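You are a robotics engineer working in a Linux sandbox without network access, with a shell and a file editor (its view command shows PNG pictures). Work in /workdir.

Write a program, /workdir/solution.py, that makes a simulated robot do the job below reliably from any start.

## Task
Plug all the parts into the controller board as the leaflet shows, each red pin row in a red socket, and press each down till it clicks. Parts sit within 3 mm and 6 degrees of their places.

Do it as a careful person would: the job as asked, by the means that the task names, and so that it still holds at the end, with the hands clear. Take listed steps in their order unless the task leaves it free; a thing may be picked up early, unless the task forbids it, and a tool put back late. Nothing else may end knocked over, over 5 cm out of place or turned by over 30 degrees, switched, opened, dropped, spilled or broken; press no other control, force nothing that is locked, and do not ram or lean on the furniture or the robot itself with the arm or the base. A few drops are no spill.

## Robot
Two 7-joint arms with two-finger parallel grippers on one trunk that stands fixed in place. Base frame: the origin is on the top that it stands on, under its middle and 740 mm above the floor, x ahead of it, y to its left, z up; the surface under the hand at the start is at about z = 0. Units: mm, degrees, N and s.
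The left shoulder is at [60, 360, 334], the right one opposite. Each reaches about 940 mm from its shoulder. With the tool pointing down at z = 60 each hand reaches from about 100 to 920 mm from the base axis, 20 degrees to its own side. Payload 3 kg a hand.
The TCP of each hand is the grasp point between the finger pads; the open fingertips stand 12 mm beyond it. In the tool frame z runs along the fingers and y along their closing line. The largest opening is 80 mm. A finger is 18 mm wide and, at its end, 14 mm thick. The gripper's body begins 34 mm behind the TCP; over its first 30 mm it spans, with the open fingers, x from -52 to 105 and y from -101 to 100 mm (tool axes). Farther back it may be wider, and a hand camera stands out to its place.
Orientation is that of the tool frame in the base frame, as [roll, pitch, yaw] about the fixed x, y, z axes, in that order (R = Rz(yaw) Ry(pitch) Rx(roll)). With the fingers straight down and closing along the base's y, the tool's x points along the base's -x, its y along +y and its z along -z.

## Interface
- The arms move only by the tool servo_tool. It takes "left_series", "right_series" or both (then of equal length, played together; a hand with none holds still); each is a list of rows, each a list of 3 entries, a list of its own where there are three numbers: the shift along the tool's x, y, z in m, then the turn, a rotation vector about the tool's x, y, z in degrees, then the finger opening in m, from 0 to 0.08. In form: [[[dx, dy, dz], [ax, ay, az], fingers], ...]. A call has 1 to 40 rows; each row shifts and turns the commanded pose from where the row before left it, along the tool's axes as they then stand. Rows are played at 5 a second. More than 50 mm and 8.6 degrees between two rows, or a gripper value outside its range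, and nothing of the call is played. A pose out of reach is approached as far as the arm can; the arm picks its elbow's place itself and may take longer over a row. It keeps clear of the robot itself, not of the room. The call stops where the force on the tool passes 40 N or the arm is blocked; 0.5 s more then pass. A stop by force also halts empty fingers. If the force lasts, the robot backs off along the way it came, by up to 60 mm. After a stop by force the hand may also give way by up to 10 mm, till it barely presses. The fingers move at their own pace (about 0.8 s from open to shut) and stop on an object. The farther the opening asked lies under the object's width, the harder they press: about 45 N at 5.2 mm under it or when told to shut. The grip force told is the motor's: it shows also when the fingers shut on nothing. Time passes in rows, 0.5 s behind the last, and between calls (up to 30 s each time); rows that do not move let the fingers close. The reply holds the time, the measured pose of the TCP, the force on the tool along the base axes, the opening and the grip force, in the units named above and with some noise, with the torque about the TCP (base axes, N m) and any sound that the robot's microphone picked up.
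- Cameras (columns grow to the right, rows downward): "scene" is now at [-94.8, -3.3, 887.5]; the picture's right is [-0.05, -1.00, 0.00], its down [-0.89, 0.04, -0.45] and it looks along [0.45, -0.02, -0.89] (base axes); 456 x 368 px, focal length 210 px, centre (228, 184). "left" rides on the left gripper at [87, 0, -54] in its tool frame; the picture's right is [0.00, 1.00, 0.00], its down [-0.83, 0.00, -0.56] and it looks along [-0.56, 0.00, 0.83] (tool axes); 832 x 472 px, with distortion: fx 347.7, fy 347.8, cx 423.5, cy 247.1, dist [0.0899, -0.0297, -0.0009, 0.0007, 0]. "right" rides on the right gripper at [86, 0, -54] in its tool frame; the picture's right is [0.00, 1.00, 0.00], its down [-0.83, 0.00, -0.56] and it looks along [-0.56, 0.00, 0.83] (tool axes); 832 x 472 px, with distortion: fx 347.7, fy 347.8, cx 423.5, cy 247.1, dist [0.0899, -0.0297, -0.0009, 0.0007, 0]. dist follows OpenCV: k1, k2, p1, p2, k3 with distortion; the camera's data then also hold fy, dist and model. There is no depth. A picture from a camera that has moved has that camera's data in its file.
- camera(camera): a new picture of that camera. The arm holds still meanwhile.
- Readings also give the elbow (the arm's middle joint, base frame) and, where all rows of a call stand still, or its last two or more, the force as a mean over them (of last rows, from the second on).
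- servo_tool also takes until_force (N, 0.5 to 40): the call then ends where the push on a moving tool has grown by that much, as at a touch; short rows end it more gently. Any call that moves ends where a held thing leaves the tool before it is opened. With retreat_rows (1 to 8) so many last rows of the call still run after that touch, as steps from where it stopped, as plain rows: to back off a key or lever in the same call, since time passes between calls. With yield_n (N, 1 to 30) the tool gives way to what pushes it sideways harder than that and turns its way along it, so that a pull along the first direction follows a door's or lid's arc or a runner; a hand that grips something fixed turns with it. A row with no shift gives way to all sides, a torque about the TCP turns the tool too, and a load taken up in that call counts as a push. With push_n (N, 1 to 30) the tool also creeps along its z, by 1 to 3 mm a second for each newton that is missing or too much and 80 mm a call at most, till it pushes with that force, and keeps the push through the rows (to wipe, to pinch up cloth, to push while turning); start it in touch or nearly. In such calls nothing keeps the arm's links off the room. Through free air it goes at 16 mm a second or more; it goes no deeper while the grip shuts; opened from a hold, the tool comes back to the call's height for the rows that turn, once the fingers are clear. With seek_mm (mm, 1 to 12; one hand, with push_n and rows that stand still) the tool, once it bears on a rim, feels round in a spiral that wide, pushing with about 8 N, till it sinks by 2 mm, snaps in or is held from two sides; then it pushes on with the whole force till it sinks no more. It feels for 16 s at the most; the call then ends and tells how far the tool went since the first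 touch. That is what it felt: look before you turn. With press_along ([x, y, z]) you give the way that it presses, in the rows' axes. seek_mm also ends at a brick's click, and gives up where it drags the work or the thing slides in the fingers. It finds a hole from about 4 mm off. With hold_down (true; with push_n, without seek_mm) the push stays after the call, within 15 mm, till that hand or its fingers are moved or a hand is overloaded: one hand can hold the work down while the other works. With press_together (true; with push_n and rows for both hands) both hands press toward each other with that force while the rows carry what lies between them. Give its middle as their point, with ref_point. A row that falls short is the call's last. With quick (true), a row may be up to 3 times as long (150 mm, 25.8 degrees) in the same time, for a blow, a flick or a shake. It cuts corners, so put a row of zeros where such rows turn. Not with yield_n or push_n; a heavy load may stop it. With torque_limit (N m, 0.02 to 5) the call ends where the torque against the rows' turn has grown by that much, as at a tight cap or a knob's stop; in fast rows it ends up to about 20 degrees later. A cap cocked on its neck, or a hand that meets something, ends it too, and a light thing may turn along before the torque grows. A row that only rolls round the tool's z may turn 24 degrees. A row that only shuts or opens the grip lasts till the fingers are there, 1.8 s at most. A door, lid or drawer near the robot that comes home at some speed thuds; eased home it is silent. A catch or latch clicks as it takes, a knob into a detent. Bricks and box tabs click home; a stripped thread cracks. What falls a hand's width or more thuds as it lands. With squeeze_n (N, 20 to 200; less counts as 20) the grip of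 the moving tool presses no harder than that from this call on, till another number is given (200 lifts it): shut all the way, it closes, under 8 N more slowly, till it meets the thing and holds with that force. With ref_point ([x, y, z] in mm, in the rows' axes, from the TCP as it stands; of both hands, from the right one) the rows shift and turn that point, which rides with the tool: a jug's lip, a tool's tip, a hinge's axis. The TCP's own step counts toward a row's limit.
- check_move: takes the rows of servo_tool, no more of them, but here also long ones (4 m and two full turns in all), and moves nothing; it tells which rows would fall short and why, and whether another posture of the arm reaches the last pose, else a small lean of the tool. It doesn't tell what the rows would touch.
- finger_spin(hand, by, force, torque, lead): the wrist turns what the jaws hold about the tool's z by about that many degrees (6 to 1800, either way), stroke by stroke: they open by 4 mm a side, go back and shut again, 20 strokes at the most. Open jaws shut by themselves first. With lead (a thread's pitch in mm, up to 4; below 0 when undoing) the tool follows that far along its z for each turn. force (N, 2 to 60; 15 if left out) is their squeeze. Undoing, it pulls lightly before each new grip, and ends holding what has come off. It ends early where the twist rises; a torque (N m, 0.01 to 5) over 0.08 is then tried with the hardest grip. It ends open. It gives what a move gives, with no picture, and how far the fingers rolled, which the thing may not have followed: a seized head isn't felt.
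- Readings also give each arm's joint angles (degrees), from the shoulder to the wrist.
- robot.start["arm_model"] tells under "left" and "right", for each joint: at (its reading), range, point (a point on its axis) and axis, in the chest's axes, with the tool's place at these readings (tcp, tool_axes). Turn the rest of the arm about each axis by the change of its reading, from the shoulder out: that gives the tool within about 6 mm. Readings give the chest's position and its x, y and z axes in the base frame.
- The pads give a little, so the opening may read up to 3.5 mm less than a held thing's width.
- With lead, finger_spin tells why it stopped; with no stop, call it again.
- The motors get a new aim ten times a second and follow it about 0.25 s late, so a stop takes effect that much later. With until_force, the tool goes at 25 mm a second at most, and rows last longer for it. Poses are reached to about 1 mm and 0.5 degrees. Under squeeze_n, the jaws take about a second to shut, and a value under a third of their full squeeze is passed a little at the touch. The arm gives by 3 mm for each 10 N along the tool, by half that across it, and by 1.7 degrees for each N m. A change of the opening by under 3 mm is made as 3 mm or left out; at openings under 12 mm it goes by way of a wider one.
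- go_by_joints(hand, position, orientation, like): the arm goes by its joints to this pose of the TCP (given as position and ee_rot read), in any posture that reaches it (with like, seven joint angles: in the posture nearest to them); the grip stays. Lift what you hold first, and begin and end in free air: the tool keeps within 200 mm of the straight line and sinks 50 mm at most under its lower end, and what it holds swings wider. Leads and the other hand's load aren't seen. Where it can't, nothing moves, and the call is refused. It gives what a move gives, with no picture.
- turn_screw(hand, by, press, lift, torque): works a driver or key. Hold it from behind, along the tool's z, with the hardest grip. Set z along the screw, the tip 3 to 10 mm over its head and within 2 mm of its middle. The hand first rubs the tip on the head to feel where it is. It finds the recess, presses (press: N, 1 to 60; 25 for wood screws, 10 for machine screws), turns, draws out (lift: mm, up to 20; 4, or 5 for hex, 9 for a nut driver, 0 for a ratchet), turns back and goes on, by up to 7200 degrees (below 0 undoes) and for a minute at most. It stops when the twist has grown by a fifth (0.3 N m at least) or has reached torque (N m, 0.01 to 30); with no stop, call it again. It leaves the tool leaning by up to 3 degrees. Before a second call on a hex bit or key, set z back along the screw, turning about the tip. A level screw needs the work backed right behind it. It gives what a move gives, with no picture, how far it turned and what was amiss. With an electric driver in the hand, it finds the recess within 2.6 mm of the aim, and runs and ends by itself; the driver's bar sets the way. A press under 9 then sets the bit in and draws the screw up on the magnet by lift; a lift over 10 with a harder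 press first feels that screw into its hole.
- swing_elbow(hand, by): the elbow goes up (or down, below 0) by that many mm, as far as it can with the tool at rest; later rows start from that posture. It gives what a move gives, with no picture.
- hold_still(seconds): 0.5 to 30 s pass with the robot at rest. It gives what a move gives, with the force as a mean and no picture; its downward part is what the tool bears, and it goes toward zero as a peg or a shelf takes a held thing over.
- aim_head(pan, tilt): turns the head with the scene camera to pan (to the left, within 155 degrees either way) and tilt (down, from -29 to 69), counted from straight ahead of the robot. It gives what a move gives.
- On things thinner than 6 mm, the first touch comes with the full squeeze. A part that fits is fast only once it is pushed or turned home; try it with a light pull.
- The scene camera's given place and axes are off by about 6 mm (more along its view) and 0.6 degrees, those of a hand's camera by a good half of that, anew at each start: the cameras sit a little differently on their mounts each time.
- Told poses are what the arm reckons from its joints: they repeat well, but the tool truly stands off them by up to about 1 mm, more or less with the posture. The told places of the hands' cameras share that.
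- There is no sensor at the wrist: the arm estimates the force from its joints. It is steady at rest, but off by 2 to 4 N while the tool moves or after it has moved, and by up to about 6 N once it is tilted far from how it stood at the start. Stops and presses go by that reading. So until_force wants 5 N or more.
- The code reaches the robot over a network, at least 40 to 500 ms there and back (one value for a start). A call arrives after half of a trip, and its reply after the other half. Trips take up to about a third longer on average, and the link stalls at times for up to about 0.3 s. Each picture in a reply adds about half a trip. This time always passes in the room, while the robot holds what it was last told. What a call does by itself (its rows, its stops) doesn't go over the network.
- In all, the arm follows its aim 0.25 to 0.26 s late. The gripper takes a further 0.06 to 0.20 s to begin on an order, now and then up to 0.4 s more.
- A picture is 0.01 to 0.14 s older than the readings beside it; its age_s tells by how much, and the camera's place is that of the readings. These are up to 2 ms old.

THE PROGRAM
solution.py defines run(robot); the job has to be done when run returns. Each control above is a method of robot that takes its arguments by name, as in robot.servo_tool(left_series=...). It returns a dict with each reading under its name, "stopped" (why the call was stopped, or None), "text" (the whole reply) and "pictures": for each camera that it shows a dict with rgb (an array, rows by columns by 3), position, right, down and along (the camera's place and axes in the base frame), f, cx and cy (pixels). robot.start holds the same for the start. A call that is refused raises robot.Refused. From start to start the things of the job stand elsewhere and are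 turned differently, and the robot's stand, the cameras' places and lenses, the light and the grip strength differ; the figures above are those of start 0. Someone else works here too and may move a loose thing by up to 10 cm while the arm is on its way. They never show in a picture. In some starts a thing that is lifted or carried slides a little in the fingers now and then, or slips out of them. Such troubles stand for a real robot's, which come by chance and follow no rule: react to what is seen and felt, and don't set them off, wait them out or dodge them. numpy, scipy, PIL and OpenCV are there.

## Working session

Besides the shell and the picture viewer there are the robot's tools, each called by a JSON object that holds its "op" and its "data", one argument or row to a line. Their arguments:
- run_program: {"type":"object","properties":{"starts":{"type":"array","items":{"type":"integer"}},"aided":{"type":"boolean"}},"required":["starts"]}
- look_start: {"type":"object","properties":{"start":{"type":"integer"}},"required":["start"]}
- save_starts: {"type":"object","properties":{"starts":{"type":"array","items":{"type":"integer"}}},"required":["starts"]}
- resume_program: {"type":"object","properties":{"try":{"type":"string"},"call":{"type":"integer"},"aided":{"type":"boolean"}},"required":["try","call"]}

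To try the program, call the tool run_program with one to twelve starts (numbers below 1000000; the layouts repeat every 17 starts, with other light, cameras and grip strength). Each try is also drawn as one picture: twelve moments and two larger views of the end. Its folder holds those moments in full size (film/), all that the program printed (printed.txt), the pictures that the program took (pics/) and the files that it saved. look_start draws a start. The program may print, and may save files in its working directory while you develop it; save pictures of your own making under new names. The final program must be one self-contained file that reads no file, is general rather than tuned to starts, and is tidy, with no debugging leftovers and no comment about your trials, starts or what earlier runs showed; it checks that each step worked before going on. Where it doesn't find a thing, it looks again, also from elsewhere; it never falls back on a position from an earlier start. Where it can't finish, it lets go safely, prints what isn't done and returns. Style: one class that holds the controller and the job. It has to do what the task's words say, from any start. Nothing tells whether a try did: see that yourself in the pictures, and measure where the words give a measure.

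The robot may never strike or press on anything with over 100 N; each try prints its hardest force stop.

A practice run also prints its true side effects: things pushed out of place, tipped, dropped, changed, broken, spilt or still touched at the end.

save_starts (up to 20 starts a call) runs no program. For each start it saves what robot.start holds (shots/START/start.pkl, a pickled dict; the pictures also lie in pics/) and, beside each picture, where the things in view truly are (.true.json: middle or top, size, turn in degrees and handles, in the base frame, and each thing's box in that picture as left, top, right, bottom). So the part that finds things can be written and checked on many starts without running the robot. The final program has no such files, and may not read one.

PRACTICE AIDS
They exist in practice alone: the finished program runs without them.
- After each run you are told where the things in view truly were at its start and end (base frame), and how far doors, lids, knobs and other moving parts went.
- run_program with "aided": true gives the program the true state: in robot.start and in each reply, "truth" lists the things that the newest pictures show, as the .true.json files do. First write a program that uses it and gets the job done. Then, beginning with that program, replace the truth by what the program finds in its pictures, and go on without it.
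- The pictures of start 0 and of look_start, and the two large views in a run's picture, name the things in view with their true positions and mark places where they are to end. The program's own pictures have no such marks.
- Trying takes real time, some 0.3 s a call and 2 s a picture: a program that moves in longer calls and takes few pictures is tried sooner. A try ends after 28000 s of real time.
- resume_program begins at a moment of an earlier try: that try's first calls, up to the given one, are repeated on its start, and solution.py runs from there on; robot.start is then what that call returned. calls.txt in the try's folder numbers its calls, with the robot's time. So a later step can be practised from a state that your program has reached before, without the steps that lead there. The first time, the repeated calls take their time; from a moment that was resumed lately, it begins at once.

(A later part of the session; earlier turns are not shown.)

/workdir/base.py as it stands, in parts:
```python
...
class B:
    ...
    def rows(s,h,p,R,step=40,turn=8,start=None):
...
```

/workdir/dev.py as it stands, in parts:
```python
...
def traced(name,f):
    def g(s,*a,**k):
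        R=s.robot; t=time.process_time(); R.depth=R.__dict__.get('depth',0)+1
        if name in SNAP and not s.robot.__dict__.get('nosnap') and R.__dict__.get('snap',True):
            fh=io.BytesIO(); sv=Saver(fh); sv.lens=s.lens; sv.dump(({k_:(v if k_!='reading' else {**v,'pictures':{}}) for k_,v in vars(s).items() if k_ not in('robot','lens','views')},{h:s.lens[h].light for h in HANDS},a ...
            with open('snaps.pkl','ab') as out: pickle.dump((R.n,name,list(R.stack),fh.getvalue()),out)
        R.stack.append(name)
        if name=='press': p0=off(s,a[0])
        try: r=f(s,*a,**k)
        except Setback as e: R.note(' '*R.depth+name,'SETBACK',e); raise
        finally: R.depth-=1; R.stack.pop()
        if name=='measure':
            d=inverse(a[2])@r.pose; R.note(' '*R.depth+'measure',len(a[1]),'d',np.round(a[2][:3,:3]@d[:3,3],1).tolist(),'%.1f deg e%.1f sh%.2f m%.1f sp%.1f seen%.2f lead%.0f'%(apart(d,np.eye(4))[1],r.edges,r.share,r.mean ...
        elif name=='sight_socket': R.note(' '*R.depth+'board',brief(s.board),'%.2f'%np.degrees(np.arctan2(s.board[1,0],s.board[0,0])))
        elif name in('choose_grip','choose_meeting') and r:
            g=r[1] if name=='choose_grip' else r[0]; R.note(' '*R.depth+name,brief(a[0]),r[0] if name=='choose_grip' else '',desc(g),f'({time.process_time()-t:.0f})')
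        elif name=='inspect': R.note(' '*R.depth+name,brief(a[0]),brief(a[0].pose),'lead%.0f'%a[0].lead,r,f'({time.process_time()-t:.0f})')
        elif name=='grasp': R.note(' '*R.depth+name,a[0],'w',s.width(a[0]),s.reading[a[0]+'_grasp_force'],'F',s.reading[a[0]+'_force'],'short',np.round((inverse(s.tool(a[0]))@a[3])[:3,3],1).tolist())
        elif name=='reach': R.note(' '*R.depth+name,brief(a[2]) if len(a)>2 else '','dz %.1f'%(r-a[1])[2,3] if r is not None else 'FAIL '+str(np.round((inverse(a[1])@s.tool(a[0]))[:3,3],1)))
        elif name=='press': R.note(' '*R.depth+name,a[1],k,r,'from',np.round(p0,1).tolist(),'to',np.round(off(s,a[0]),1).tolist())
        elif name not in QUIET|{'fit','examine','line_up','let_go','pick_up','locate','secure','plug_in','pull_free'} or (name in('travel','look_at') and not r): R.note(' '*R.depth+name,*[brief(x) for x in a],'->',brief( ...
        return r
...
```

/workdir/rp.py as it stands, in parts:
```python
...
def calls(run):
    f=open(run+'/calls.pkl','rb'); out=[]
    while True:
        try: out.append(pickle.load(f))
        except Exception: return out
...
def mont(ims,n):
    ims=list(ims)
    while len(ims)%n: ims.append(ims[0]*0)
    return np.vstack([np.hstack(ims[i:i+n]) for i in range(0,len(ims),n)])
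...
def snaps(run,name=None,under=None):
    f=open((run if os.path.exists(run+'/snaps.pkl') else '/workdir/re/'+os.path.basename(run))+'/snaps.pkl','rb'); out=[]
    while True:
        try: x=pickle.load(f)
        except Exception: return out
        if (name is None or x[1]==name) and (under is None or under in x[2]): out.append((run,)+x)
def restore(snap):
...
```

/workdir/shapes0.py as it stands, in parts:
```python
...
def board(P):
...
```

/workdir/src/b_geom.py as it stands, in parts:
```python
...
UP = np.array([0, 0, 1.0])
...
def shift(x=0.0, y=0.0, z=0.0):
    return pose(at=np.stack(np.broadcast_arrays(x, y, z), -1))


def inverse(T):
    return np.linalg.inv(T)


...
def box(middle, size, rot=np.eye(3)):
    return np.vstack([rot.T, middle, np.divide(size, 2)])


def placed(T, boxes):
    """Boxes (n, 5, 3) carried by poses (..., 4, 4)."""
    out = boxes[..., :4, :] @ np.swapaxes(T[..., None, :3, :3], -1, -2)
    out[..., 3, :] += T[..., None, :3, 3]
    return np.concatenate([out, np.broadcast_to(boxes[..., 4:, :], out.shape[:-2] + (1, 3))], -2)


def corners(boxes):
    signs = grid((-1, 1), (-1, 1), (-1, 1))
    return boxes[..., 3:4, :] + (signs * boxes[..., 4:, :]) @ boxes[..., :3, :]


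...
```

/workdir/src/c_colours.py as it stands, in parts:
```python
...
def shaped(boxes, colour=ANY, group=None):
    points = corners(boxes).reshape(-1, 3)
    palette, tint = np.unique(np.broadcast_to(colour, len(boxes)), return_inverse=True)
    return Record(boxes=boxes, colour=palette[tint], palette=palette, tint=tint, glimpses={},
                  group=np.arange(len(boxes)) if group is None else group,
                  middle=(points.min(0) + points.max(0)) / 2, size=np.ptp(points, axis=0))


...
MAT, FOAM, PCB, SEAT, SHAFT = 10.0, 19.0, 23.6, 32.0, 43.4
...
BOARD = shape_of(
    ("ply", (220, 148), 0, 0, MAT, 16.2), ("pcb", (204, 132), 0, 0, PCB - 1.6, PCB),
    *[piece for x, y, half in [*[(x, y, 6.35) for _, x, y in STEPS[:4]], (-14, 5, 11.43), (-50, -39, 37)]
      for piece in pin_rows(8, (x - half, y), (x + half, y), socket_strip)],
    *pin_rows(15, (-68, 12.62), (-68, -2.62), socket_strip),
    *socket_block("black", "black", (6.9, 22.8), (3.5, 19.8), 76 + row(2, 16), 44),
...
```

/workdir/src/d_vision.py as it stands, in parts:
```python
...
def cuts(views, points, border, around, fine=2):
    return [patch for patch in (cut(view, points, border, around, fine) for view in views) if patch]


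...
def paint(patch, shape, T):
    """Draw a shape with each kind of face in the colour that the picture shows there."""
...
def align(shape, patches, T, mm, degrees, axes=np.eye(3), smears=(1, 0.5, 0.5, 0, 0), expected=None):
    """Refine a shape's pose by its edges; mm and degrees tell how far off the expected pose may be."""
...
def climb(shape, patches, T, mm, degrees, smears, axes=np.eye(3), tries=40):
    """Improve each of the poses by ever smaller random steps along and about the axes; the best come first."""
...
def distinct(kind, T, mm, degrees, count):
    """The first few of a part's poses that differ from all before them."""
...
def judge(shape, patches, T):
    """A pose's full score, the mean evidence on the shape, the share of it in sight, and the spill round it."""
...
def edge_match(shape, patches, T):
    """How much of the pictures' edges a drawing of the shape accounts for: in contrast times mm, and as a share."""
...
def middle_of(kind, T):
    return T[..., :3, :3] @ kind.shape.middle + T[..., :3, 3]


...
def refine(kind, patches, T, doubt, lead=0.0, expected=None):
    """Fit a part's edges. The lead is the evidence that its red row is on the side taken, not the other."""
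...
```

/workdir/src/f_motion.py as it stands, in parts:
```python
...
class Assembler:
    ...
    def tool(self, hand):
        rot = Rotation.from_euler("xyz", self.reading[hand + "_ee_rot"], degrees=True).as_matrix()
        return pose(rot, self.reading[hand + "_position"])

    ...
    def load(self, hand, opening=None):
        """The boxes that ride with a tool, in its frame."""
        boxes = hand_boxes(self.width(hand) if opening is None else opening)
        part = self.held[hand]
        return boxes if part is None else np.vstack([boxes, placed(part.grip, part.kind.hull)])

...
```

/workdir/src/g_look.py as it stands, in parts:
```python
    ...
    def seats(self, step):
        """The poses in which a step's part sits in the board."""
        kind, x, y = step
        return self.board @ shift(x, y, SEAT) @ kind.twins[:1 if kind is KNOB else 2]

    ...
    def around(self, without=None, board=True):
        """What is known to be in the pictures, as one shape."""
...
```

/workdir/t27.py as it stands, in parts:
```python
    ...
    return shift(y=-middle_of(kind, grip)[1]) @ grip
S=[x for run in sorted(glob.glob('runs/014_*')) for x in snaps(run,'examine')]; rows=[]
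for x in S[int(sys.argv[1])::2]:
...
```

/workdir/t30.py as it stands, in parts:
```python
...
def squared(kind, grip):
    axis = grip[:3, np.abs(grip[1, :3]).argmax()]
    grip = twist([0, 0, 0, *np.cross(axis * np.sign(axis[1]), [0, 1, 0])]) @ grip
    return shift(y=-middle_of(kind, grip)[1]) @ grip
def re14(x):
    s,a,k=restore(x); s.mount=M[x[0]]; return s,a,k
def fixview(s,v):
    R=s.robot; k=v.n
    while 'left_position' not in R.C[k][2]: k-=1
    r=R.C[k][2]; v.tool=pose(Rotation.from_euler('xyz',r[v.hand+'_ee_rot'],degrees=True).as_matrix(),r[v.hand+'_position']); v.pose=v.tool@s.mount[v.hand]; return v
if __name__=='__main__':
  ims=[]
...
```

View /tmp/a.png

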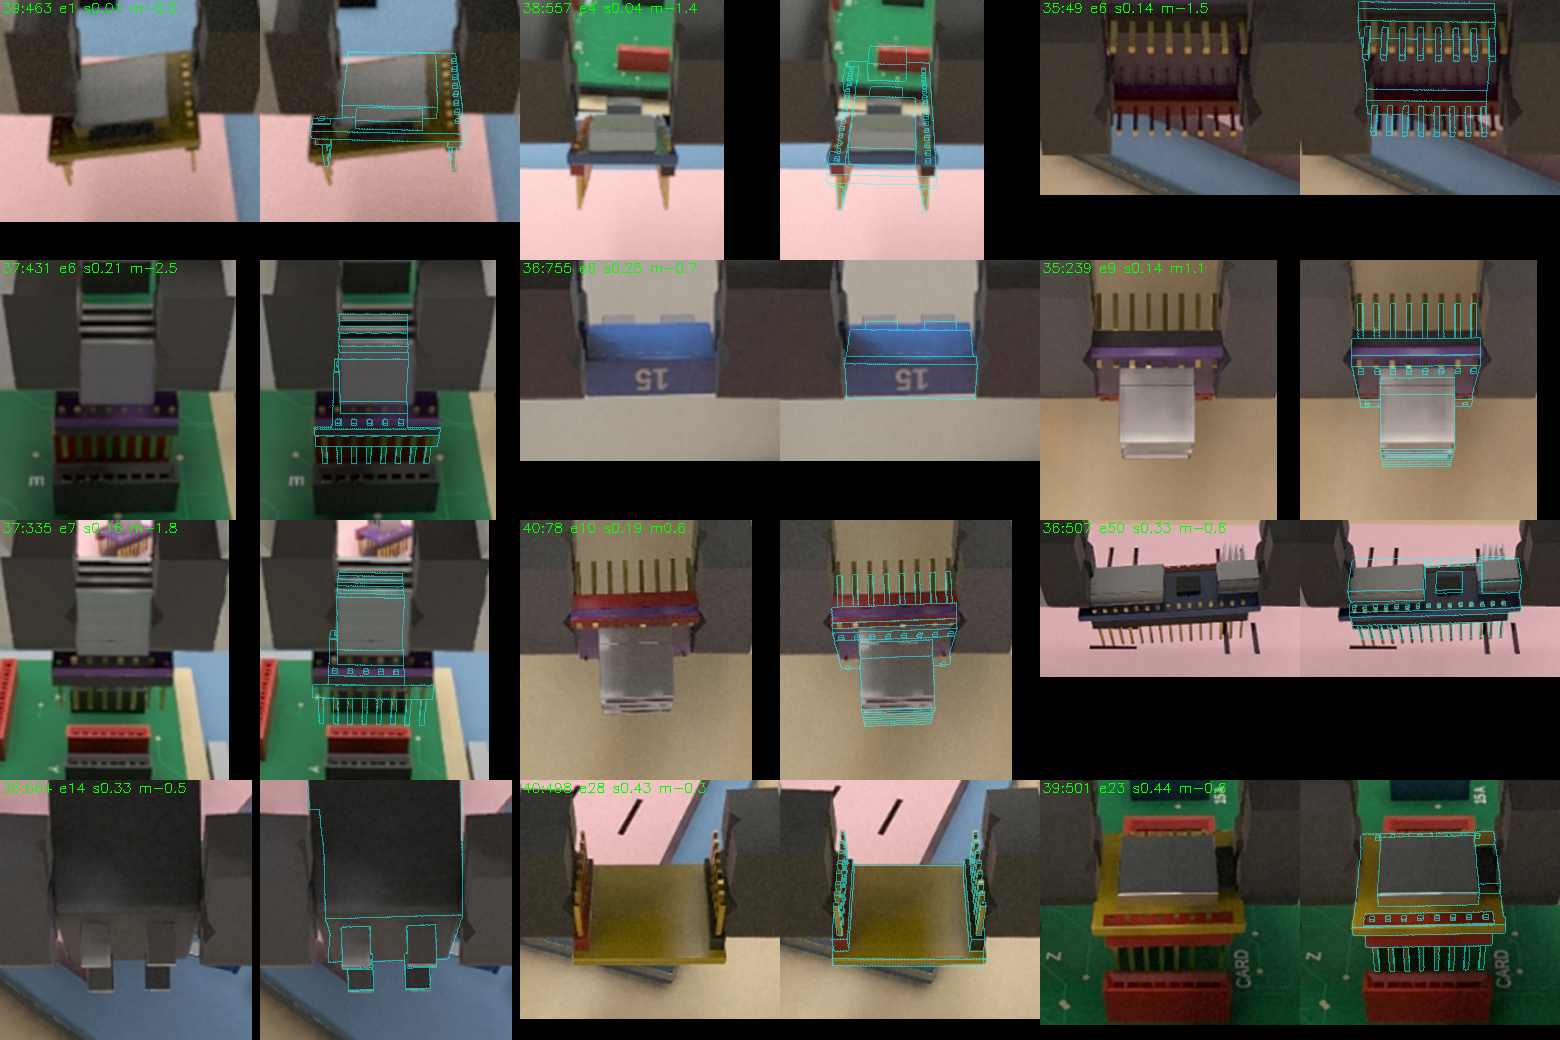

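```bash
cd /workdir && for r in 35 36 37 38 39 40; do echo == $r; grep -E "FIT|press|snap" runs/014_start$r/dbg.txt | grep -B1 -E "press|snap" | grep -v "^--" | sed 's/the force on the tool changed by as much as was asked; the c//; s/  */ /g' | cut -c1-130; done; cat t24.py
```

```text
== 35
== 36
 58 120.7 FIT 0 stepper driver
 100 194.1 ! servo_tool it sank and bears again, or is held from two sides; the comm heard: snap
 100 194.1 press 20 {'seek_mm': 1.5} True from [0.2, 0.5, 4.5] to [-0.1, 0.3, -1.3]
 547 900.4 FIT 5 processor
 587 974.6 ! servo_tool it sank and bears again, or is held from two sides; the comm heard: snap
 587 974.6 press 20 {'seek_mm': 1.5} True from [-0.6, 0.3, 5.4] to [-0.2, -0.1, 0.0]
 591 978.9 FIT 6 display
 636 1065.6 press 20 {'seek_mm': 1.5} False from [0.3, 0.0, 4.9] to [0.5, 1.6, 0.5]
 637 1067.8 ! servo_tool None heard: snap
 637 1067.8 press 30 {} True from [0.5, 1.6, 0.5] to [0.2, 1.3, -4.1]
== 37
 59 132.8 FIT 0 stepper driver
 98 194.1 ! servo_tool it sank and bears again, or is held from two sides; the comm heard: snap
 98 194.1 press 20 {'seek_mm': 1.5} True from [-0.4, 0.3, 5.2] to [-0.5, 0.4, -2.7]
 108 211.5 press 20 {} False from [-0.2, 0.0, 15.0] to [-0.7, 0.3, 14.6]
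 109 213.7 press 30 {} False from [-0.7, 0.3, 14.6] to [-1.0, 0.5, 13.3]
 111 216.0 press_home stepper driver -> None (0.1)
 734 1254.7 FIT 6 display
 770 1320.5 ! servo_tool it sank and bears again, or is held from two sides; the comm heard: snap
 770 1320.5 press 20 {'seek_mm': 1.5} True from [0.0, 0.1, 4.8] to [-0.0, -0.3, -1.7]
== 38
 312 550.5 FIT 2 stepper driver
 351 617.1 press 20 {'seek_mm': 1.5} False from [0.3, -0.2, 4.8] to [-0.7, -0.3, 0.6]
 352 619.2 ! servo_tool None heard: snap
 352 619.2 press 30 {} True from [-0.7, -0.3, 0.6] to [-1.1, -0.3, -6.4]
== 39
 652 1255.1 FIT 6 display
 696 1342.2 ! servo_tool it sank and bears again, or is held from two sides; the comm heard: snap
 696 1342.2 press 20 {'seek_mm': 1.5} True from [0.1, -0.2, 4.8] to [0.2, -0.1, -2.1]
== 40
 700 1187.0 FIT 6 display
 742 1264.9 press 20 {'seek_mm': 1.5} False from [0.3, 0.0, 5.4] to [0.3, 0.1, 2.8]
 743 1267.0 ! servo_tool None heard: snap
 743 1267.0 press 30 {} True from [0.3, 0.1, 2.8] to [0.3, -0.2, -2.5]
from rp import *
run='runs/'+sys.argv[1]; C=calls(run)
for n in range(int(sys.argv[2]),int(sys.argv[3])+1):
    nm,k,r=C[n]
    if nm=='camera': print(n,'cam',k['camera']); continue
    if isinstance(r,str): print(n,nm,r); continue
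    h=k.get('hand') or ('left' if 'left_series' in k else 'right'); rows=k.get(h+'_series')
    o={a:b for a,b in k.items() if 'series' not in a and a not in('hand','position','orientation','like','press_along')}
    t=r['text']
    print(n,'%.1f'%r['time'],nm[:2],h[0],len(rows) if rows else '',np.round(np.sum([x[0] for x in rows],0)*1000,1).tolist() if rows else '',o or '',r[h+'_position'],np.round(r[h+'_ee_rot']).astype(int).tolist(),'F',r[h+'_force'],'w',r[h+'_width'],str(r['stopped'] or '')[:60],t[t.find('heard'):][:20] if 'heard' in t else '')
```

```bash
cd /workdir && python3 t24.py 014_start36 97 103 | cut -c1-220; python3 t24.py 014_start36 634 640 | cut -c1-220; python3 t24.py 014_start40 740 746 | cut -c1-220; python3 t24.py 014_start38 349 355 | cut -c1-220; python3 - <<'E'
from rp import *
for r,n in (('36',100),('36',636),('40',742),('38',351),('38',352),('36',99)):
    x=calls('runs/014_start'+r)[n][2]; t=x['text']; print(r,n,repr(x['stopped']),'|',[l[:300] for l in t.split('\n') if not any(l.startswith(k) for k in('left','right','chest','head','time'))])
E
```

```text
97 175.3 se r 2 [0.2, 0.2, -0.5]  [376.5, 18.8, 63.2] [178, -1, 180] F [0.3, 0.6, 0.2] w 8.2  
98 176.3 se r 2 [0.3, 0.1, 0.6]  [375.5, 19.1, 61.9] [178, -1, -180] F [0.1, 0.1, 0.4] w 8.2  
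99 178.1 se r 6 [-0.8, -0.5, 8.3] {'until_force': 6} [376.7, 18.8, 59.1] [178, -1, 180] F [-0.1, -0.6, 0.9] w 8.2 stopped in row 5 (right hand): the force on the tool changed 
100 194.1 se r 8 [0, 0, 0] {'push_n': 20, 'seek_mm': 1.5} [376.4, 19.0, 53.3] [178, -1, -179] F [-0.1, 1.5, 0.3] w 8.2 stopped in row 8 (right hand): it sank and bears again, or i heard: snap
stopped 
101 195.1 se r 1 [0, 0, 0]  [376.4, 19.0, 53.2] [178, -1, -179] F [0.0, 1.3, 0.4] w 17.2  
102 197.5 se r 9 [-0.0, -0.0, -44.9] {'until_force': 15} [376.3, 17.1, 98.7] [178, -1, -179] F [-0.9, 0.3, -0.8] w 17.2  
103 198.4 se r 1 [0, 0, 0]  [376.3, 17.3, 98.5] [178, -1, -179] F [-0.9, 0.3, -0.8] w 17.2  
634 1046.5 se r 2 [0.4, -0.2, -0.5]  [294.1, -10.7, 61.6] [180, -3, -90] F [1.0, -0.6, -1.0] w 24.9  
635 1048.3 se r 7 [-1.5, 0.4, 9.6] {'until_force': 6} [293.7, -10.0, 57.9] [179, -3, -90] F [1.1, -1.3, 0.5] w 24.9 stopped in row 6 (right hand): the force on the tool changed 
636 1065.6 se r 8 [0, 0, 0] {'push_n': 20, 'seek_mm': 1.5} [295.1, -10.5, 53.5] [180, -2, -89] F [4.8, 4.0, 4.8] w 24.9  
637 1067.8 se r 8 [0, 0, 0] {'push_n': 30} [294.8, -10.1, 48.9] [180, -2, -90] F [1.1, -2.0, 28.7] w 24.9  heard: snap
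638 1069.8 se r 1 [0, 0, 0]  [294.8, -10.2, 49.0] [180, -2, -90] F [0.3, 0.0, 0.0] w 34.9  
639 1072.4 se r 10 [0.1, -0.0, -45.1] {'until_force': 15} [293.2, -10.1, 82.7] [180, -3, -90] F [0.0, -1.4, 0.2] w 34.9  
640 1073.2 se r 1 [0, 0, 0]  [293.2, -10.3, 82.9] [180, -3, -90] F [0.3, -1.1, 0.1] w 34.9  
740 1246.2 se r 2 [0.2, -0.3, 0.1]  [244.6, 39.6, 60.9] [-179, -1, 179] F [1.4, 1.6, 2.0] w 62.9  
741 1247.7 se r 6 [-0.6, 0.4, 8.9] {'until_force': 6} [245.1, 39.6, 58.4] [-179, -1, 179] F [1.9, 1.4, 2.8] w 62.9 stopped in row 5 (right hand): the force on the tool changed 
742 1264.9 se r 8 [0, 0, 0] {'push_n': 20, 'seek_mm': 1.5} [245.1, 39.6, 55.8] [-179, -1, -179] F [3.7, -1.4, 5.9] w 62.9  
743 1267.0 se r 8 [0, 0, 0] {'push_n': 30} [244.8, 39.7, 50.5] [-179, 0, -180] F [-0.1, -9.0, 30.2] w 62.9  heard: snap
744 1268.4 se r 1 [0, 0, 0]  [244.9, 39.2, 50.6] [-179, 0, -180] F [0.3, -0.1, 2.1] w 74.8  
745 1271.0 se r 10 [-0.1, -0.5, -45.1] {'until_force': 15} [243.6, 40.7, 86.4] [-179, -1, -180] F [-0.9, 1.3, 1.0] w 74.8  
746 1271.7 se r 1 [0, 0, 0]  [243.6, 40.8, 86.3] [-179, -1, -180] F [-1.0, 1.1, 1.0] w 74.8  
349 598.2 se r 2 [-0.1, 0.4, -0.2]  [379.8, 150.1, 62.2] [-180, 8, 0] F [1.2, -0.3, -2.3] w 8.3  
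350 599.9 se r 7 [0.9, -0.5, 9.2] {'until_force': 6} [379.4, 150.4, 58.8] [-180, 8, 0] F [0.8, -1.5, -1.8] w 8.3 stopped in row 6 (right hand): the force on the tool changed 
351 617.1 se r 8 [0, 0, 0] {'push_n': 20, 'seek_mm': 1.5} [379.1, 151.3, 54.6] [-180, 8, 0] F [2.6, -8.0, 7.3] w 8.3  
352 619.2 se r 8 [0, 0, 0] {'push_n': 30} [379.1, 151.9, 47.6] [-180, 8, 0] F [-3.7, -15.9, 28.3] w 8.3  heard: snap
stops so
353 621.2 se r 1 [0, 0, 0]  [378.9, 151.7, 47.7] [-180, 8, 0] F [1.4, -0.2, -0.7] w 19.3  
354 623.8 se r 10 [-0.3, 0.2, -45.1] {'until_force': 15} [384.2, 152.7, 79.4] [-180, 8, 0] F [2.1, -1.0, -2.0] w 19.3  
355 624.5 se r 1 [0, 0, 0]  [384.3, 152.8, 79.7] [-180, 8, 0] F [2.0, -1.0, -2.0] w 19.3  
36 100 'stopped in row 8 (right hand): it sank and bears again, or is held from two sides; the commanded pose is now the measured one' | ['the right tool went since the first touch: [-0.2, 0.1, -5.8]', 'heard: snap', 'stopped in row 8 (right hand): it sank and bears again, or is held from two sides; the commanded pose is now the measured one']
36 636 None | ['the right tool went since the first touch: [1.5, -0.4, -3.9]']
40 742 None | ['the right tool went since the first touch: [0.0, 0.0, -2.3]']
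38 351 None | ['the right tool went since the first touch: [-0.4, 0.9, -3.6]', 'stops so far: 1']
38 352 None | ['heard: snap', 'stops so far: 1']
36 99 "stopped in row 5 (right hand): the force on the tool changed by as much as was asked; the commanded pose now lies on the row's line, as far along as the tool got" | ["stopped in row 5 (right hand): the force on the tool changed by as much as was asked; the commanded pose now lies on the row's line, as far along as the tool got"]
```

```bash
cd /workdir && export OMP_NUM_THREADS=1 OPENBLAS_NUM_THREADS=1 && cat > t31.py <<'E'
exec(open('t30.py').read().split("if __name__")[0])
S=[x for run in sorted(glob.glob('runs/014_*')) for x in snaps(run,'examine')]; rows=[]
for x in S[int(sys.argv[1])::2]:
    s,a,k=re14(x); h,views=a; part=s.held[h]; views=[fixview(s,v) for v in views]; own=[v for v in views if v.hand==h][0]; tool=own.tool; kind=part.kind
    G=squared(kind,part.grip); T=tool@G; R=tool[:3,:3]; ar=s.around(part); patches=cuts([own],corners(placed(T,kind.hull)),14,ar)
    rel=lambda f:(lambda D:np.r_[middle_of(kind,D)-middle_of(kind,G),np.degrees(Rotation.from_matrix(D[:3,:3]@G[:3,:3].T).as_rotvec()),f.edges,f.share])(inverse(tool)@f.pose)
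    g=refine(kind,patches,T,((1.2,.4,1),(.7,3,.7),R),part.lead); slip=((3,1,3),(5,12,4),R)
    def loose(patches):
        starts = climb(kind.shape, patches, np.array([T] * 4), *slip[:2], (1, 0.7, 0.5, 0.3), *slip[2:])
        return max((refine(kind, patches, start, slip, part.lead, T) for start in distinct(kind, np.array([T, *starts]), 1.5, 5, 3)), key=lambda one: one.edges)
    f=loose(patches); two=rel(loose(cuts(views,corners(placed(T,kind.hull)),14,ar))) if len(views)>1 else None
    rows.append((x[0][-2:],x[1],h,kind.name,part.hold.width,rel(g),rel(f),two,k.get('fresh'),x[3][-1]))
pickle.dump(rows,open(f'/tmp/t31_{sys.argv[1]}.pkl','wb'))
E
time (python3 t31.py 0 & python3 t31.py 1; wait); python3 - <<'E'
import pickle,numpy as np
np.set_printoptions(suppress=True,linewidth=200,precision=1)
R=sum([pickle.load(open(f'/tmp/t31_{k}.pkl','rb')) for k in (0,1)],[])
g=np.array([r[5] for r in R]); f=np.array([r[6] for r in R])
print('tied rms',np.sqrt((g[:,:6]**2).mean(0)),'loose',np.median(np.abs(f[:,:6]),0)*1.48)
np.set_printoptions(precision=2)
print('ratio',np.percentile(f[:,6]/g[:,6],[5,25,50,75,90,95]),'share',np.percentile(g[:,7],[2,5,10,25,50]),'edges',np.percentile(g[:,6],[2,5,10,25,50]))
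np.set_printoptions(precision=1)
for r in sorted(R,key=lambda r:-(r[6][6]-r[5][6])/max(r[6][6],1))[:28]: print(r[0],r[1],r[2][0],r[3][:7],'w%.0f'%r[4],r[5][:7],r[6][:7],'%.2f'%r[6][7],'' if r[7] is None else r[7][:7])
T=[r for r in R if r[7] is not None]; print(len(T),'two-tied',np.median(np.abs([r[7][:6]-r[5][:6] for r in T]),0)*1.48,'two-loose',np.median(np.abs([r[7][:6]-r[6][:6] for r in T]),0)*1.48)
E
```

```text
tied rms [0.6 0.2 0.4 0.5 1.5 0.3] loose [0.9 0.2 0.7 1.1 1.5 0.7]
ratio [0.94 1.   1.01 1.06 1.29 1.71] share [0.18 0.25 0.33 0.43 0.52] edges [ 6.83 11.62 15.1  21.83 30.75]
39 463 r card re w26 [ 0.8  0.8  0.9 -0.1  4.   0.4 -2.9] [-0.7  2.3  3.6 -4.2 18.6  2.7  5.6] 0.15 
38 557 l process w18 [-0.3  0.   1.5 -0.2  2.1  0.4  3.1] [ 0.   0.2  6.1 -0.4 20.6 -0.3 47.4] 0.69 
35 239 l stepper w20 [-0.7 -0.1  0.2  0.1 -0.6 -0.2  9.5] [-1.3 -0.  -0.7 -0.  -0.9 -0.6 33. ] 0.47 
38 167 r stepper w9 [ 0.7 -0.   0.3  0.   0.4 -0.   6.8] [-0.2  0.  -1.2 -0.5  2.7 -1.1 20.3] 0.61 [-0.2  0.  -1.2 -0.5  2.  -1.8 24.8]
40 78 r stepper w20 [ 0.5 -0.  -0.8  0.5 -0.4 -0.6  9.5] [-1.5 -0.1 -1.7  0.6 -0.6 -1.9 28. ] 0.46 
37 261 l stepper w12 [ 0.   0.3 -0.1 -0.1 -2.2  0.4 12.7] [-1.8  0.2  0.5 -0.2  8.5  1.3 29.6] 0.61 
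37 335 r stepper w12 [ 0.4  0.   0.3 -0.2  0.5  0.   6.8] [ 0.9 -0.1 -2.  -2.3  1.9  0.  14.9] 0.35 
36 507 r process w44 [-0.1  1.3  0.6  1.  -3.7 -0.  46.9] [-0.2  1.4  2.   3.9  0.4  0.  96.4] 0.63 
37 390 l stepper w9 [-0.5 -0.2  0.3  1.   3.  -0.6 16.5] [-1.1 -0.5 -1.4 -2.4 -0.8 -2.2 32.1] 0.58 
37 455 r card re w24 [-1.2  0.1 -0.1 -0.2 -3.4  0.4 31. ] [-2.   0.1 -0.1 -0.5  0.7  0.5 59.4] 0.60 
40 425 l stepper w15 [-0.7 -0.6 -0.2 -1.5 -3.8  0.9 20.5] [ 0.5 -0.1 -0.6 -5.3  4.1  0.4 37.5] 0.56 
37 488 r card re w24 [-1.   0.  -0.4  0.4 -4.7 -0.2 24.6] [-1.9  0.  -0.2  1.3 -0.5  0.1 43.6] 0.63 
38 560 l process w18 [ 0.   0.1  0.5  0.   0.7  0.1 16.3] [ 0.8  0.3  1.5 -0.1  6.1 -0.6 28.8] 0.53 
37 257 l stepper w12 [-0.5  0.1  0.5 -1.2 -2.4  0.4 19.9] [-1.2  0.1  1.  -3.2  7.1 -1.1 33.4] 0.58 [-0.3 -0.1  0.3 -2.3  6.   0.9 47.1]
37 332 r stepper w12 [ 1.2 -0.4 -1.2 -0.1  0.7 -0.2 12.5] [-3.2  0.2  1.9 -0.7 11.2 -1.6 20.7] 0.42 
38 51 l stepper w20 [ 0.4  0.   0.4 -0.2  1.6  0.1 18.6] [ 1.7  0.1  0.8 -0.4 -3.  -0.1 30.5] 0.47 
40 249 r stepper w20 [-0.  -0.  -1.  -0.1 -1.1  0.1 21.2] [-1.9  0.  -0.2 -0.7 -0.3 -0.  33.7] 0.55 
38 406 l stepper w12 [-2.1  0.3  1.7 -0.6 -1.   0.3 27.3] [-2.8  0.2  2.2 -1.2  6.4  0.5 41.2] 0.54 
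37 86 l stepper w9 [-0.2  0.2  1.3 -0.1 -1.7  0.1 22. ] [-0.1  0.1  2.2  2.2 -2.3  2.  30.7] 0.48 
38 84 l stepper w20 [-0.3 -0.8  0.5 -0.4  2.1 -0.3 18.1] [-1.8  1.1  1.5  4.3  1.2  6.8 25. ] 0.59 [ 0.   1.2 -0.1  3.6 -1.9  5.  18.5]
37 242 r stepper w20 [ 0.1  0.   0.1  0.2  1.4  0.3 31. ] [ 0.7 -0.   0.3  0.6 -0.3  0.9 42.6] 0.59 [ 0.4  0.   0.1  0.6 -4.4  0.4 25.6]
38 666 l process w18 [-1.1  0.1  0.5  0.4 -0.1 -0.3 32.2] [-1.8  0.1  0.8  1.   0.6 -0.4 43.2] 0.58 
40 527 r card re w26 [ 0.1  0.  -0.6  0.2  0.6 -0.1 15. ] [-2.4 -0.6  0.3 -1.4  0.1 -1.4 19.9] 0.35 
36 621 r display w26 [-1.2  0.1  1.4  0.1 -2.9  0.2 56.4] [ 0.   0.1  1.1 -0.  -3.3  0.2 74.8] 0.50 
35 682 r process w44 [ 0.7  0.1 -0.1 -0.8 -2.3  0.2 74.1] [ 0.7  0.1  0.9 -1.8  3.  -0.4 95.6] 0.67 
37 431 r stepper w12 [ 0.  -0.1  0.2 -0.1 -2.3 -0.1  5.1] [ -1.7  -0.1  -1.2  -0.8 -13.1  -0.9   6.4] 0.23 
39 681 r display w26 [-1.5 -0.1  2.2 -0.2 -2.4  0.  52.1] [ 0.1  0.   1.6 -0.8 -2.8  0.  64.1] 0.44 
37 458 r card re w24 [-0.5  0.1 -0.3 -0.  -3.6  0.2 24. ] [-3.2  0.   1.1 -2.1 -0.6 -2.  29.4] 0.51 
38 two-tied [0.5 0.1 0.6 0.9 1.8 0.7] two-loose [0.7 0.1 0.6 0.5 1.8 0.8]
real	1m42.730s
user	3m14.149s
sys	0m0.778s
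```

```bash
cd /workdir && export OMP_NUM_THREADS=1 OPENBLAS_NUM_THREADS=1 && cat > t32.py <<'E'
exec(open('t30.py').read().split("if __name__")[0])
S=[x for run in sorted(glob.glob('runs/014_*')) for x in snaps(run,'sight_socket')]
SOCK=shaped(BOARD.boxes[2:], BOARD.colour[2:], BOARD.group[2:]); rnd=np.random.default_rng(0)
np.set_printoptions(precision=2)
for x in S[int(sys.argv[1])::2]:
    s,(view,step),k=restore(x); b0=s.board.copy(); out=[]
    for d in (0,rnd.uniform(4,12),rnd.uniform(12,60)):
        a=rnd.uniform(0,6.3); s.board=shift(d*np.cos(a),d*np.sin(a))@b0; seat=s.seats(step)[0]
        patches = cuts([view], corners(box(seat[:3, 3] - 6 * UP, (110, 100, 12), seat[:3, :3])), 0, s.around(board=False))
        T=align(BOARD, patches, s.board, (2, 2, 0.8), (0.3, 0.3, 1), smears=(2, 1, 0.5, 0, 0)); e=edge_match(SOCK,patches,T); m=judge(BOARD,patches,T).mean
        out.append('%.0f: e%.0f s%.2f m%.1f'%(d,*e,m))
        if d==0:
            T2=align(SOCK, patches, s.board, (2, 2, 0.8), (0.3, 0.3, 1), smears=(2, 1, 0.5, 0, 0)); out.append(str((inverse(T@shift(*step[1:],SEAT))@T2@shift(*step[1:],SEAT))[:3,3])+' s%.2f'%edge_match(SOCK,patches,T2)[1])
    print(x[0][-2:],x[1],step[0].name[:5],' | '.join(out))
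E
(python3 t32.py 0 > /tmp/o0 & python3 t32.py 1 > /tmp/o1; wait); cat /tmp/o0 /tmp/o1 | sort | head -60
```

```text
35 262 stepp 0: e183 s0.62 m1.0 | [-0.02 -0.1   0.17] s0.63 | 9: e26 s0.11 m-0.2 | 25: e-23 s-0.11 m-0.9
35 315 stepp 0: e207 s0.52 m1.8 | [ 0.2  -0.3   0.38] s0.58 | 9: e-6 s-0.02 m0.7 | 25: e-10 s-0.04 m-0.2
35 360 stepp 0: e164 s0.57 m1.2 | [-0.04 -0.14  0.3 ] s0.58 | 11: e-15 s-0.09 m0.7 | 41: e-1 s-0.01 m-1.8
35 366 stepp 0: e136 s0.46 m0.6 | [ 0.   -0.06  0.16] s0.47 | 11: e-28 s-0.14 m0.4 | 41: e-14 s-0.20 m-1.8
35 645 proce 0: e159 s0.63 m1.4 | [-0.12  0.07 -0.17] s0.64 | 11: e-3 s-0.02 m0.2 | 12: e20 s0.15 m0.5
35 685 proce 0: e106 s0.63 m1.2 | [-0.03 -0.04  0.05] s0.63 | 11: e-0 s-0.00 m-0.1 | 12: e19 s0.19 m-0.2
35 723 proce 0: e103 s0.63 m1.2 | [0.01 0.03 0.03] s0.64 | 5: e21 s0.21 m0.2 | 53: e-18 s-0.17 m-1.0
36 242 stepp 0: e231 s0.64 m1.2 | [-0.01 -0.02  0.06] s0.64 | 4: e20 s0.07 m0.7 | 18: e-3 s-0.03 m0.4
36 248 stepp 0: e175 s0.54 m0.6 | [ 0.02 -0.    0.07] s0.54 | 7: e1 s0.01 m-0.1 | 60: e-9 s-0.04 m0.8
36 287 stepp 0: e206 s0.63 m1.2 | [ 0.02 -0.05  0.07] s0.64 | 7: e21 s0.10 m0.3 | 60: e1 s0.01 m0.6
36 293 stepp 0: e169 s0.53 m0.6 | [ 0.01 -0.02  0.11] s0.53 | 10: e-12 s-0.07 m-0.3 | 31: e-6 s-0.03 m0.8
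36 326 stepp 0: e179 s0.62 m1.2 | [ 0.01 -0.09  0.11] s0.62 | 10: e9 s0.08 m0.2 | 31: e-3 s-0.02 m1.3
36 360 stepp 0: e166 s0.60 m1.1 | [-0.01 -0.08  0.09] s0.60 | 6: e11 s0.05 m0.1 | 35: e-24 s-0.17 m0.8
36 396 stepp 0: e209 s0.65 m1.2 | [-0.01 -0.09  0.13] s0.65 | 6: e15 s0.05 m0.3 | 35: e-22 s-0.13 m0.7
36 402 stepp 0: e157 s0.52 m0.7 | [-0.01 -0.05  0.09] s0.52 | 9: e4 s0.02 m-0.2 | 27: e-36 s-0.19 m0.4
36 539 proce 0: e126 s0.62 m1.2 | [ 0.01  0.05 -0.02] s0.63 | 9: e9 s0.08 m-0.1 | 27: e-3 s-0.02 m-0.2
36 575 proce 0: e155 s0.62 m1.5 | [-0.08 -0.   -0.15] s0.63 | 11: e-8 s-0.04 m0.0 | 23: e-26 s-0.13 m0.0
36 581 proce 0: e135 s0.54 m0.9 | [-0.07  0.03 -0.09] s0.54 | 11: e-8 s-0.04 m-0.4 | 23: e-72 s-0.28 m-0.5
36 624 displ 0: e72 s0.54 m1.7 | [-0.18  0.11 -0.38] s0.54 | 10: e-13 s-0.17 m0.8 | 23: e-3 s-0.10 m-0.8
36 630 displ 0: e55 s0.51 m1.7 | [-0.2   0.15 -0.51] s0.51 | 10: e-14 s-0.17 m0.8 | 23: e-4 s-0.14 m-1.1
36 88 stepp 0: e151 s0.63 m1.2 | [ 0.13  0.14 -0.32] s0.64 | 5: e15 s0.09 m0.0 | 53: e-6 s-0.04 m0.0
36 94 stepp 0: e124 s0.52 m1.0 | [ 0.08  0.13 -0.24] s0.53 | 4: e-13 s-0.07 m0.3 | 18: e-16 s-0.12 m-0.5
37 261 stepp 0: e200 s0.67 m1.1 | [ 0.03 -0.   -0.02] s0.66 | 7: e-12 s-0.05 m0.3 | 22: e-7 s-0.03 m0.0
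37 296 stepp 0: e229 s0.63 m0.9 | [-0.01 -0.03  0.11] s0.64 | 7: e-9 s-0.04 m0.2 | 22: e8 s0.04 m-0.1
37 393 stepp 0: e203 s0.62 m0.7 | [-0.02 -0.08  0.2 ] s0.62 | 9: e2 s0.01 m-0.1 | 22: e-53 s-0.31 m-1.3
37 425 stepp 0: e150 s0.63 m2.0 | [-0.06 -0.04 -0.24] s0.64 | 9: e-2 s-0.02 m0.9 | 22: e-16 s-0.17 m-0.5
37 758 displ 0: e103 s0.30 m2.0 | [-0.35  0.02  0.08] s0.28 | 9: e13 s0.06 m1.5 | 57: e0 s0.00 m0.1
37 764 displ 0: e185 s0.52 m1.5 | [ 0.   -0.01 -0.06] s0.52 | 9: e-19 s-0.10 m0.7 | 57: e0 s0.04 m-2.7
37 86 stepp 0: e160 s0.52 m1.2 | [-0.28 -0.31  0.79] s0.55 | 5: e46 s0.18 m0.5 | 34: e-3 s-0.02 m-2.0
37 92 stepp 0: e164 s0.56 m1.5 | [ 0.08  0.08 -0.22] s0.57 | 5: e65 s0.29 m0.1 | 34: e-7 s-0.14 m-1.8
38 171 stepp 0: e184 s0.65 m1.5 | [ 0.04 -0.03 -0.1 ] s0.65 | 7: e20 s0.09 m0.2 | 42: e13 s0.06 m1.0
38 228 stepp 0: e108 s0.57 m0.6 | [ 0.03 -0.61 -0.33] s0.63 | 7: e3 s0.02 m-0.7 | 42: e6 s0.09 m-1.3
38 339 stepp 0: e124 s0.59 m1.5 | [-0.03 -0.49  0.03] s0.62 | 10: e3 s0.03 m0.3 | 36: e-4 s-0.03 m-0.9
38 345 stepp 0: e81 s0.46 m1.5 | [-0.   -0.85  0.1 ] s0.57 | 10: e-1 s-0.00 m0.3 | 36: e-9 s-0.09 m-1.6
38 409 stepp 0: e40 s0.19 m1.1 | [-0.15  0.05  0.2 ] s0.18 | 10: e-6 s-0.06 m0.2 | 46: e-6 s-0.04 m0.1
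38 470 card  0: e58 s0.18 m0.3 | [ 0.08  0.2  -0.25] s0.18 | 10: e19 s0.09 m-0.4 | 46: e0 s0.00 m-0.4
38 525 card  0: e55 s0.15 m0.6 | [ 0.19  0.18 -0.07] s0.14 | 11: e5 s0.03 m-0.1 | 58: e-16 s-0.22 m-0.7
38 670 proce 0: e16 s0.07 m1.6 | [ 0.36  0.24 -0.16] s0.06 | 11: e15 s0.09 m0.1 | 58: e-76 s-0.38 m-1.2
38 676 proce 0: e1 s0.01 m0.6 | [ 0.04  0.05 -0.11] s0.04 | 12: e-20 s-0.17 m-0.5 | 19: e-18 s-0.18 m-1.5
38 758 relay 0: e23 s0.13 m0.5 | [ 0.47 -0.19 -0.91] s0.09 | 12: e-15 s-0.14 m-1.1 | 19: e-27 s-0.32 m-1.3
38 787 relay 0: e12 s0.06 m0.6 | [ 0.56 -0.28 -1.13] s0.08 | 8: e-25 s-0.20 m-0.5 | 23: e-21 s-0.19 m0.2
38 793 relay 0: e53 s0.30 m-0.3 | [ 0.2  -0.18 -0.22] s0.30 | 8: e-29 s-0.27 m-1.5 | 23: e-21 s-0.12 m-0.8
39 118 stepp 0: e94 s0.65 m1.5 | [ 0.05 -0.14 -0.16] s0.65 | 8: e24 s0.22 m-0.3 | 33: e5 s0.03 m0.5
39 498 card  0: e207 s0.62 m1.2 | [ 0.05  0.01 -0.14] s0.63 | 8: e-11 s-0.05 m-0.1 | 33: e-7 s-0.04 m0.5
39 532 card  0: e256 s0.57 m0.4 | [0.02 0.01 0.01] s0.57 | 9: e-16 s-0.05 m-0.3 | 13: e32 s0.14 m-0.3
39 565 proce 0: e159 s0.64 m1.1 | [-0.04 -0.   -0.09] s0.64 | 9: e17 s0.08 m-0.0 | 13: e10 s0.07 m0.4
39 605 proce 0: e110 s0.62 m1.2 | [-0.   -0.01  0.09] s0.62 | 8: e18 s0.14 m0.1 | 57: e1 s0.03 m-1.4
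39 644 proce 0: e183 s0.65 m1.2 | [-0.08  0.02 -0.13] s0.66 | 8: e3 s0.02 m-0.1 | 57: e-37 s-0.25 m-1.5
39 684 displ 0: e99 s0.58 m1.7 | [-0.15  0.08 -0.41] s0.58 | 7: e11 s0.12 m0.3 | 33: e8 s0.14 m-0.1
39 690 displ 0: e94 s0.57 m1.7 | [-0.1   0.08 -0.34] s0.58 | 7: e2 s0.02 m0.2 | 33: e0 s0.00 m0.1
40 158 stepp 0: e199 s0.61 m1.2 | [ 0.02 -0.05 -0.11] s0.61 | 6: e-1 s-0.00 m0.0 | 55: e-25 s-0.16 m-1.1
40 215 stepp 0: e198 s0.60 m1.1 | [ 0.03 -0.02 -0.01] s0.60 | 6: e-3 s-0.01 m-0.1 | 55: e-27 s-0.17 m-1.2
40 304 stepp 0: e144 s0.46 m0.5 | [ 0.2   0.53 -0.31] s0.32 | 9: e8 s0.03 m0.1 | 39: e-38 s-0.20 m-0.4
40 466 stepp 0: e160 s0.51 m0.9 | [ 0.13  0.23 -0.53] s0.50 | 9: e14 s0.06 m0.6 | 39: e-24 s-0.14 m0.2
40 602 proce 0: e69 s0.36 m1.3 | [ 0.19  0.94 -0.37] s0.52 | 7: e10 s0.06 m0.8 | 51: e-24 s-0.17 m-1.0
40 641 proce 0: e131 s0.59 m1.3 | [ 0.03  0.07 -0.03] s0.59 | 7: e-6 s-0.03 m0.7 | 51: e-32 s-0.24 m-1.0
40 730 displ 0: e39 s0.53 m1.6 | [ 0.06  0.1  -0.09] s0.54 | 8: e-8 s-0.20 m0.6 | 41: e-23 s-0.23 m-1.9
40 736 displ 0: e16 s0.43 m0.8 | [0.04 0.17 0.02] s0.42 | 8: e7 s0.20 m-0.2 | 41: e-9 s-0.22 m-2.4
```

```bash
cd /workdir && export OMP_NUM_THREADS=1 OPENBLAS_NUM_THREADS=1 && cat > t33.py <<'E'
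exec(open('t30.py').read().split("if __name__")[0])
SOCK=shaped(BOARD.boxes[2:], BOARD.colour[2:], BOARD.group[2:]); ims=[]
for t in sys.argv[1:]:
    run,n=t.split(':'); x=[x for x in snaps('runs/014_start'+run,'sight_socket') if x[1]==int(n)][0]
    s,(view,step),k=restore(x); seat=s.seats(step)[0]
    patches = cuts([view], corners(box(seat[:3, 3] - 6 * UP, (110, 100, 12), seat[:3, :3])), 0, s.around(board=False))
    T=align(BOARD, patches, s.board, (2, 2, 0.8), (0.3, 0.3, 1), smears=(2, 1, 0.5, 0, 0)); e=edge_match(SOCK,patches,T)
    p=patches[0]; im=p.image.copy(); art=paint(p,SOCK,T); im[~art.usable]*=.7; im=cv2.resize(im,None,fx=2,fy=2); lab=art.label; ed=(np.diff(lab,axis=0)[:,1:]!=0)|(np.diff(lab,axis=1)[1:]!=0); w=im[:-1,:-1]; w[ed]=w[ed]*.5+np.array([0,.5,.5])
    im=cv2.resize((im[::-1,::-1,::-1].clip(0,1)**.7*255).astype(np.uint8),(560,420)); cv2.putText(im,f'{t} s{e[1]:.2f}',(2,12),0,.5,(0,255,255),1); ims.append(im)
cv2.imwrite('/tmp/a.png',mont(ims,3))
E
python3 t33.py 38:470 38:670 38:758 37:758 40:304 40:602
```

```text
(no output)
```

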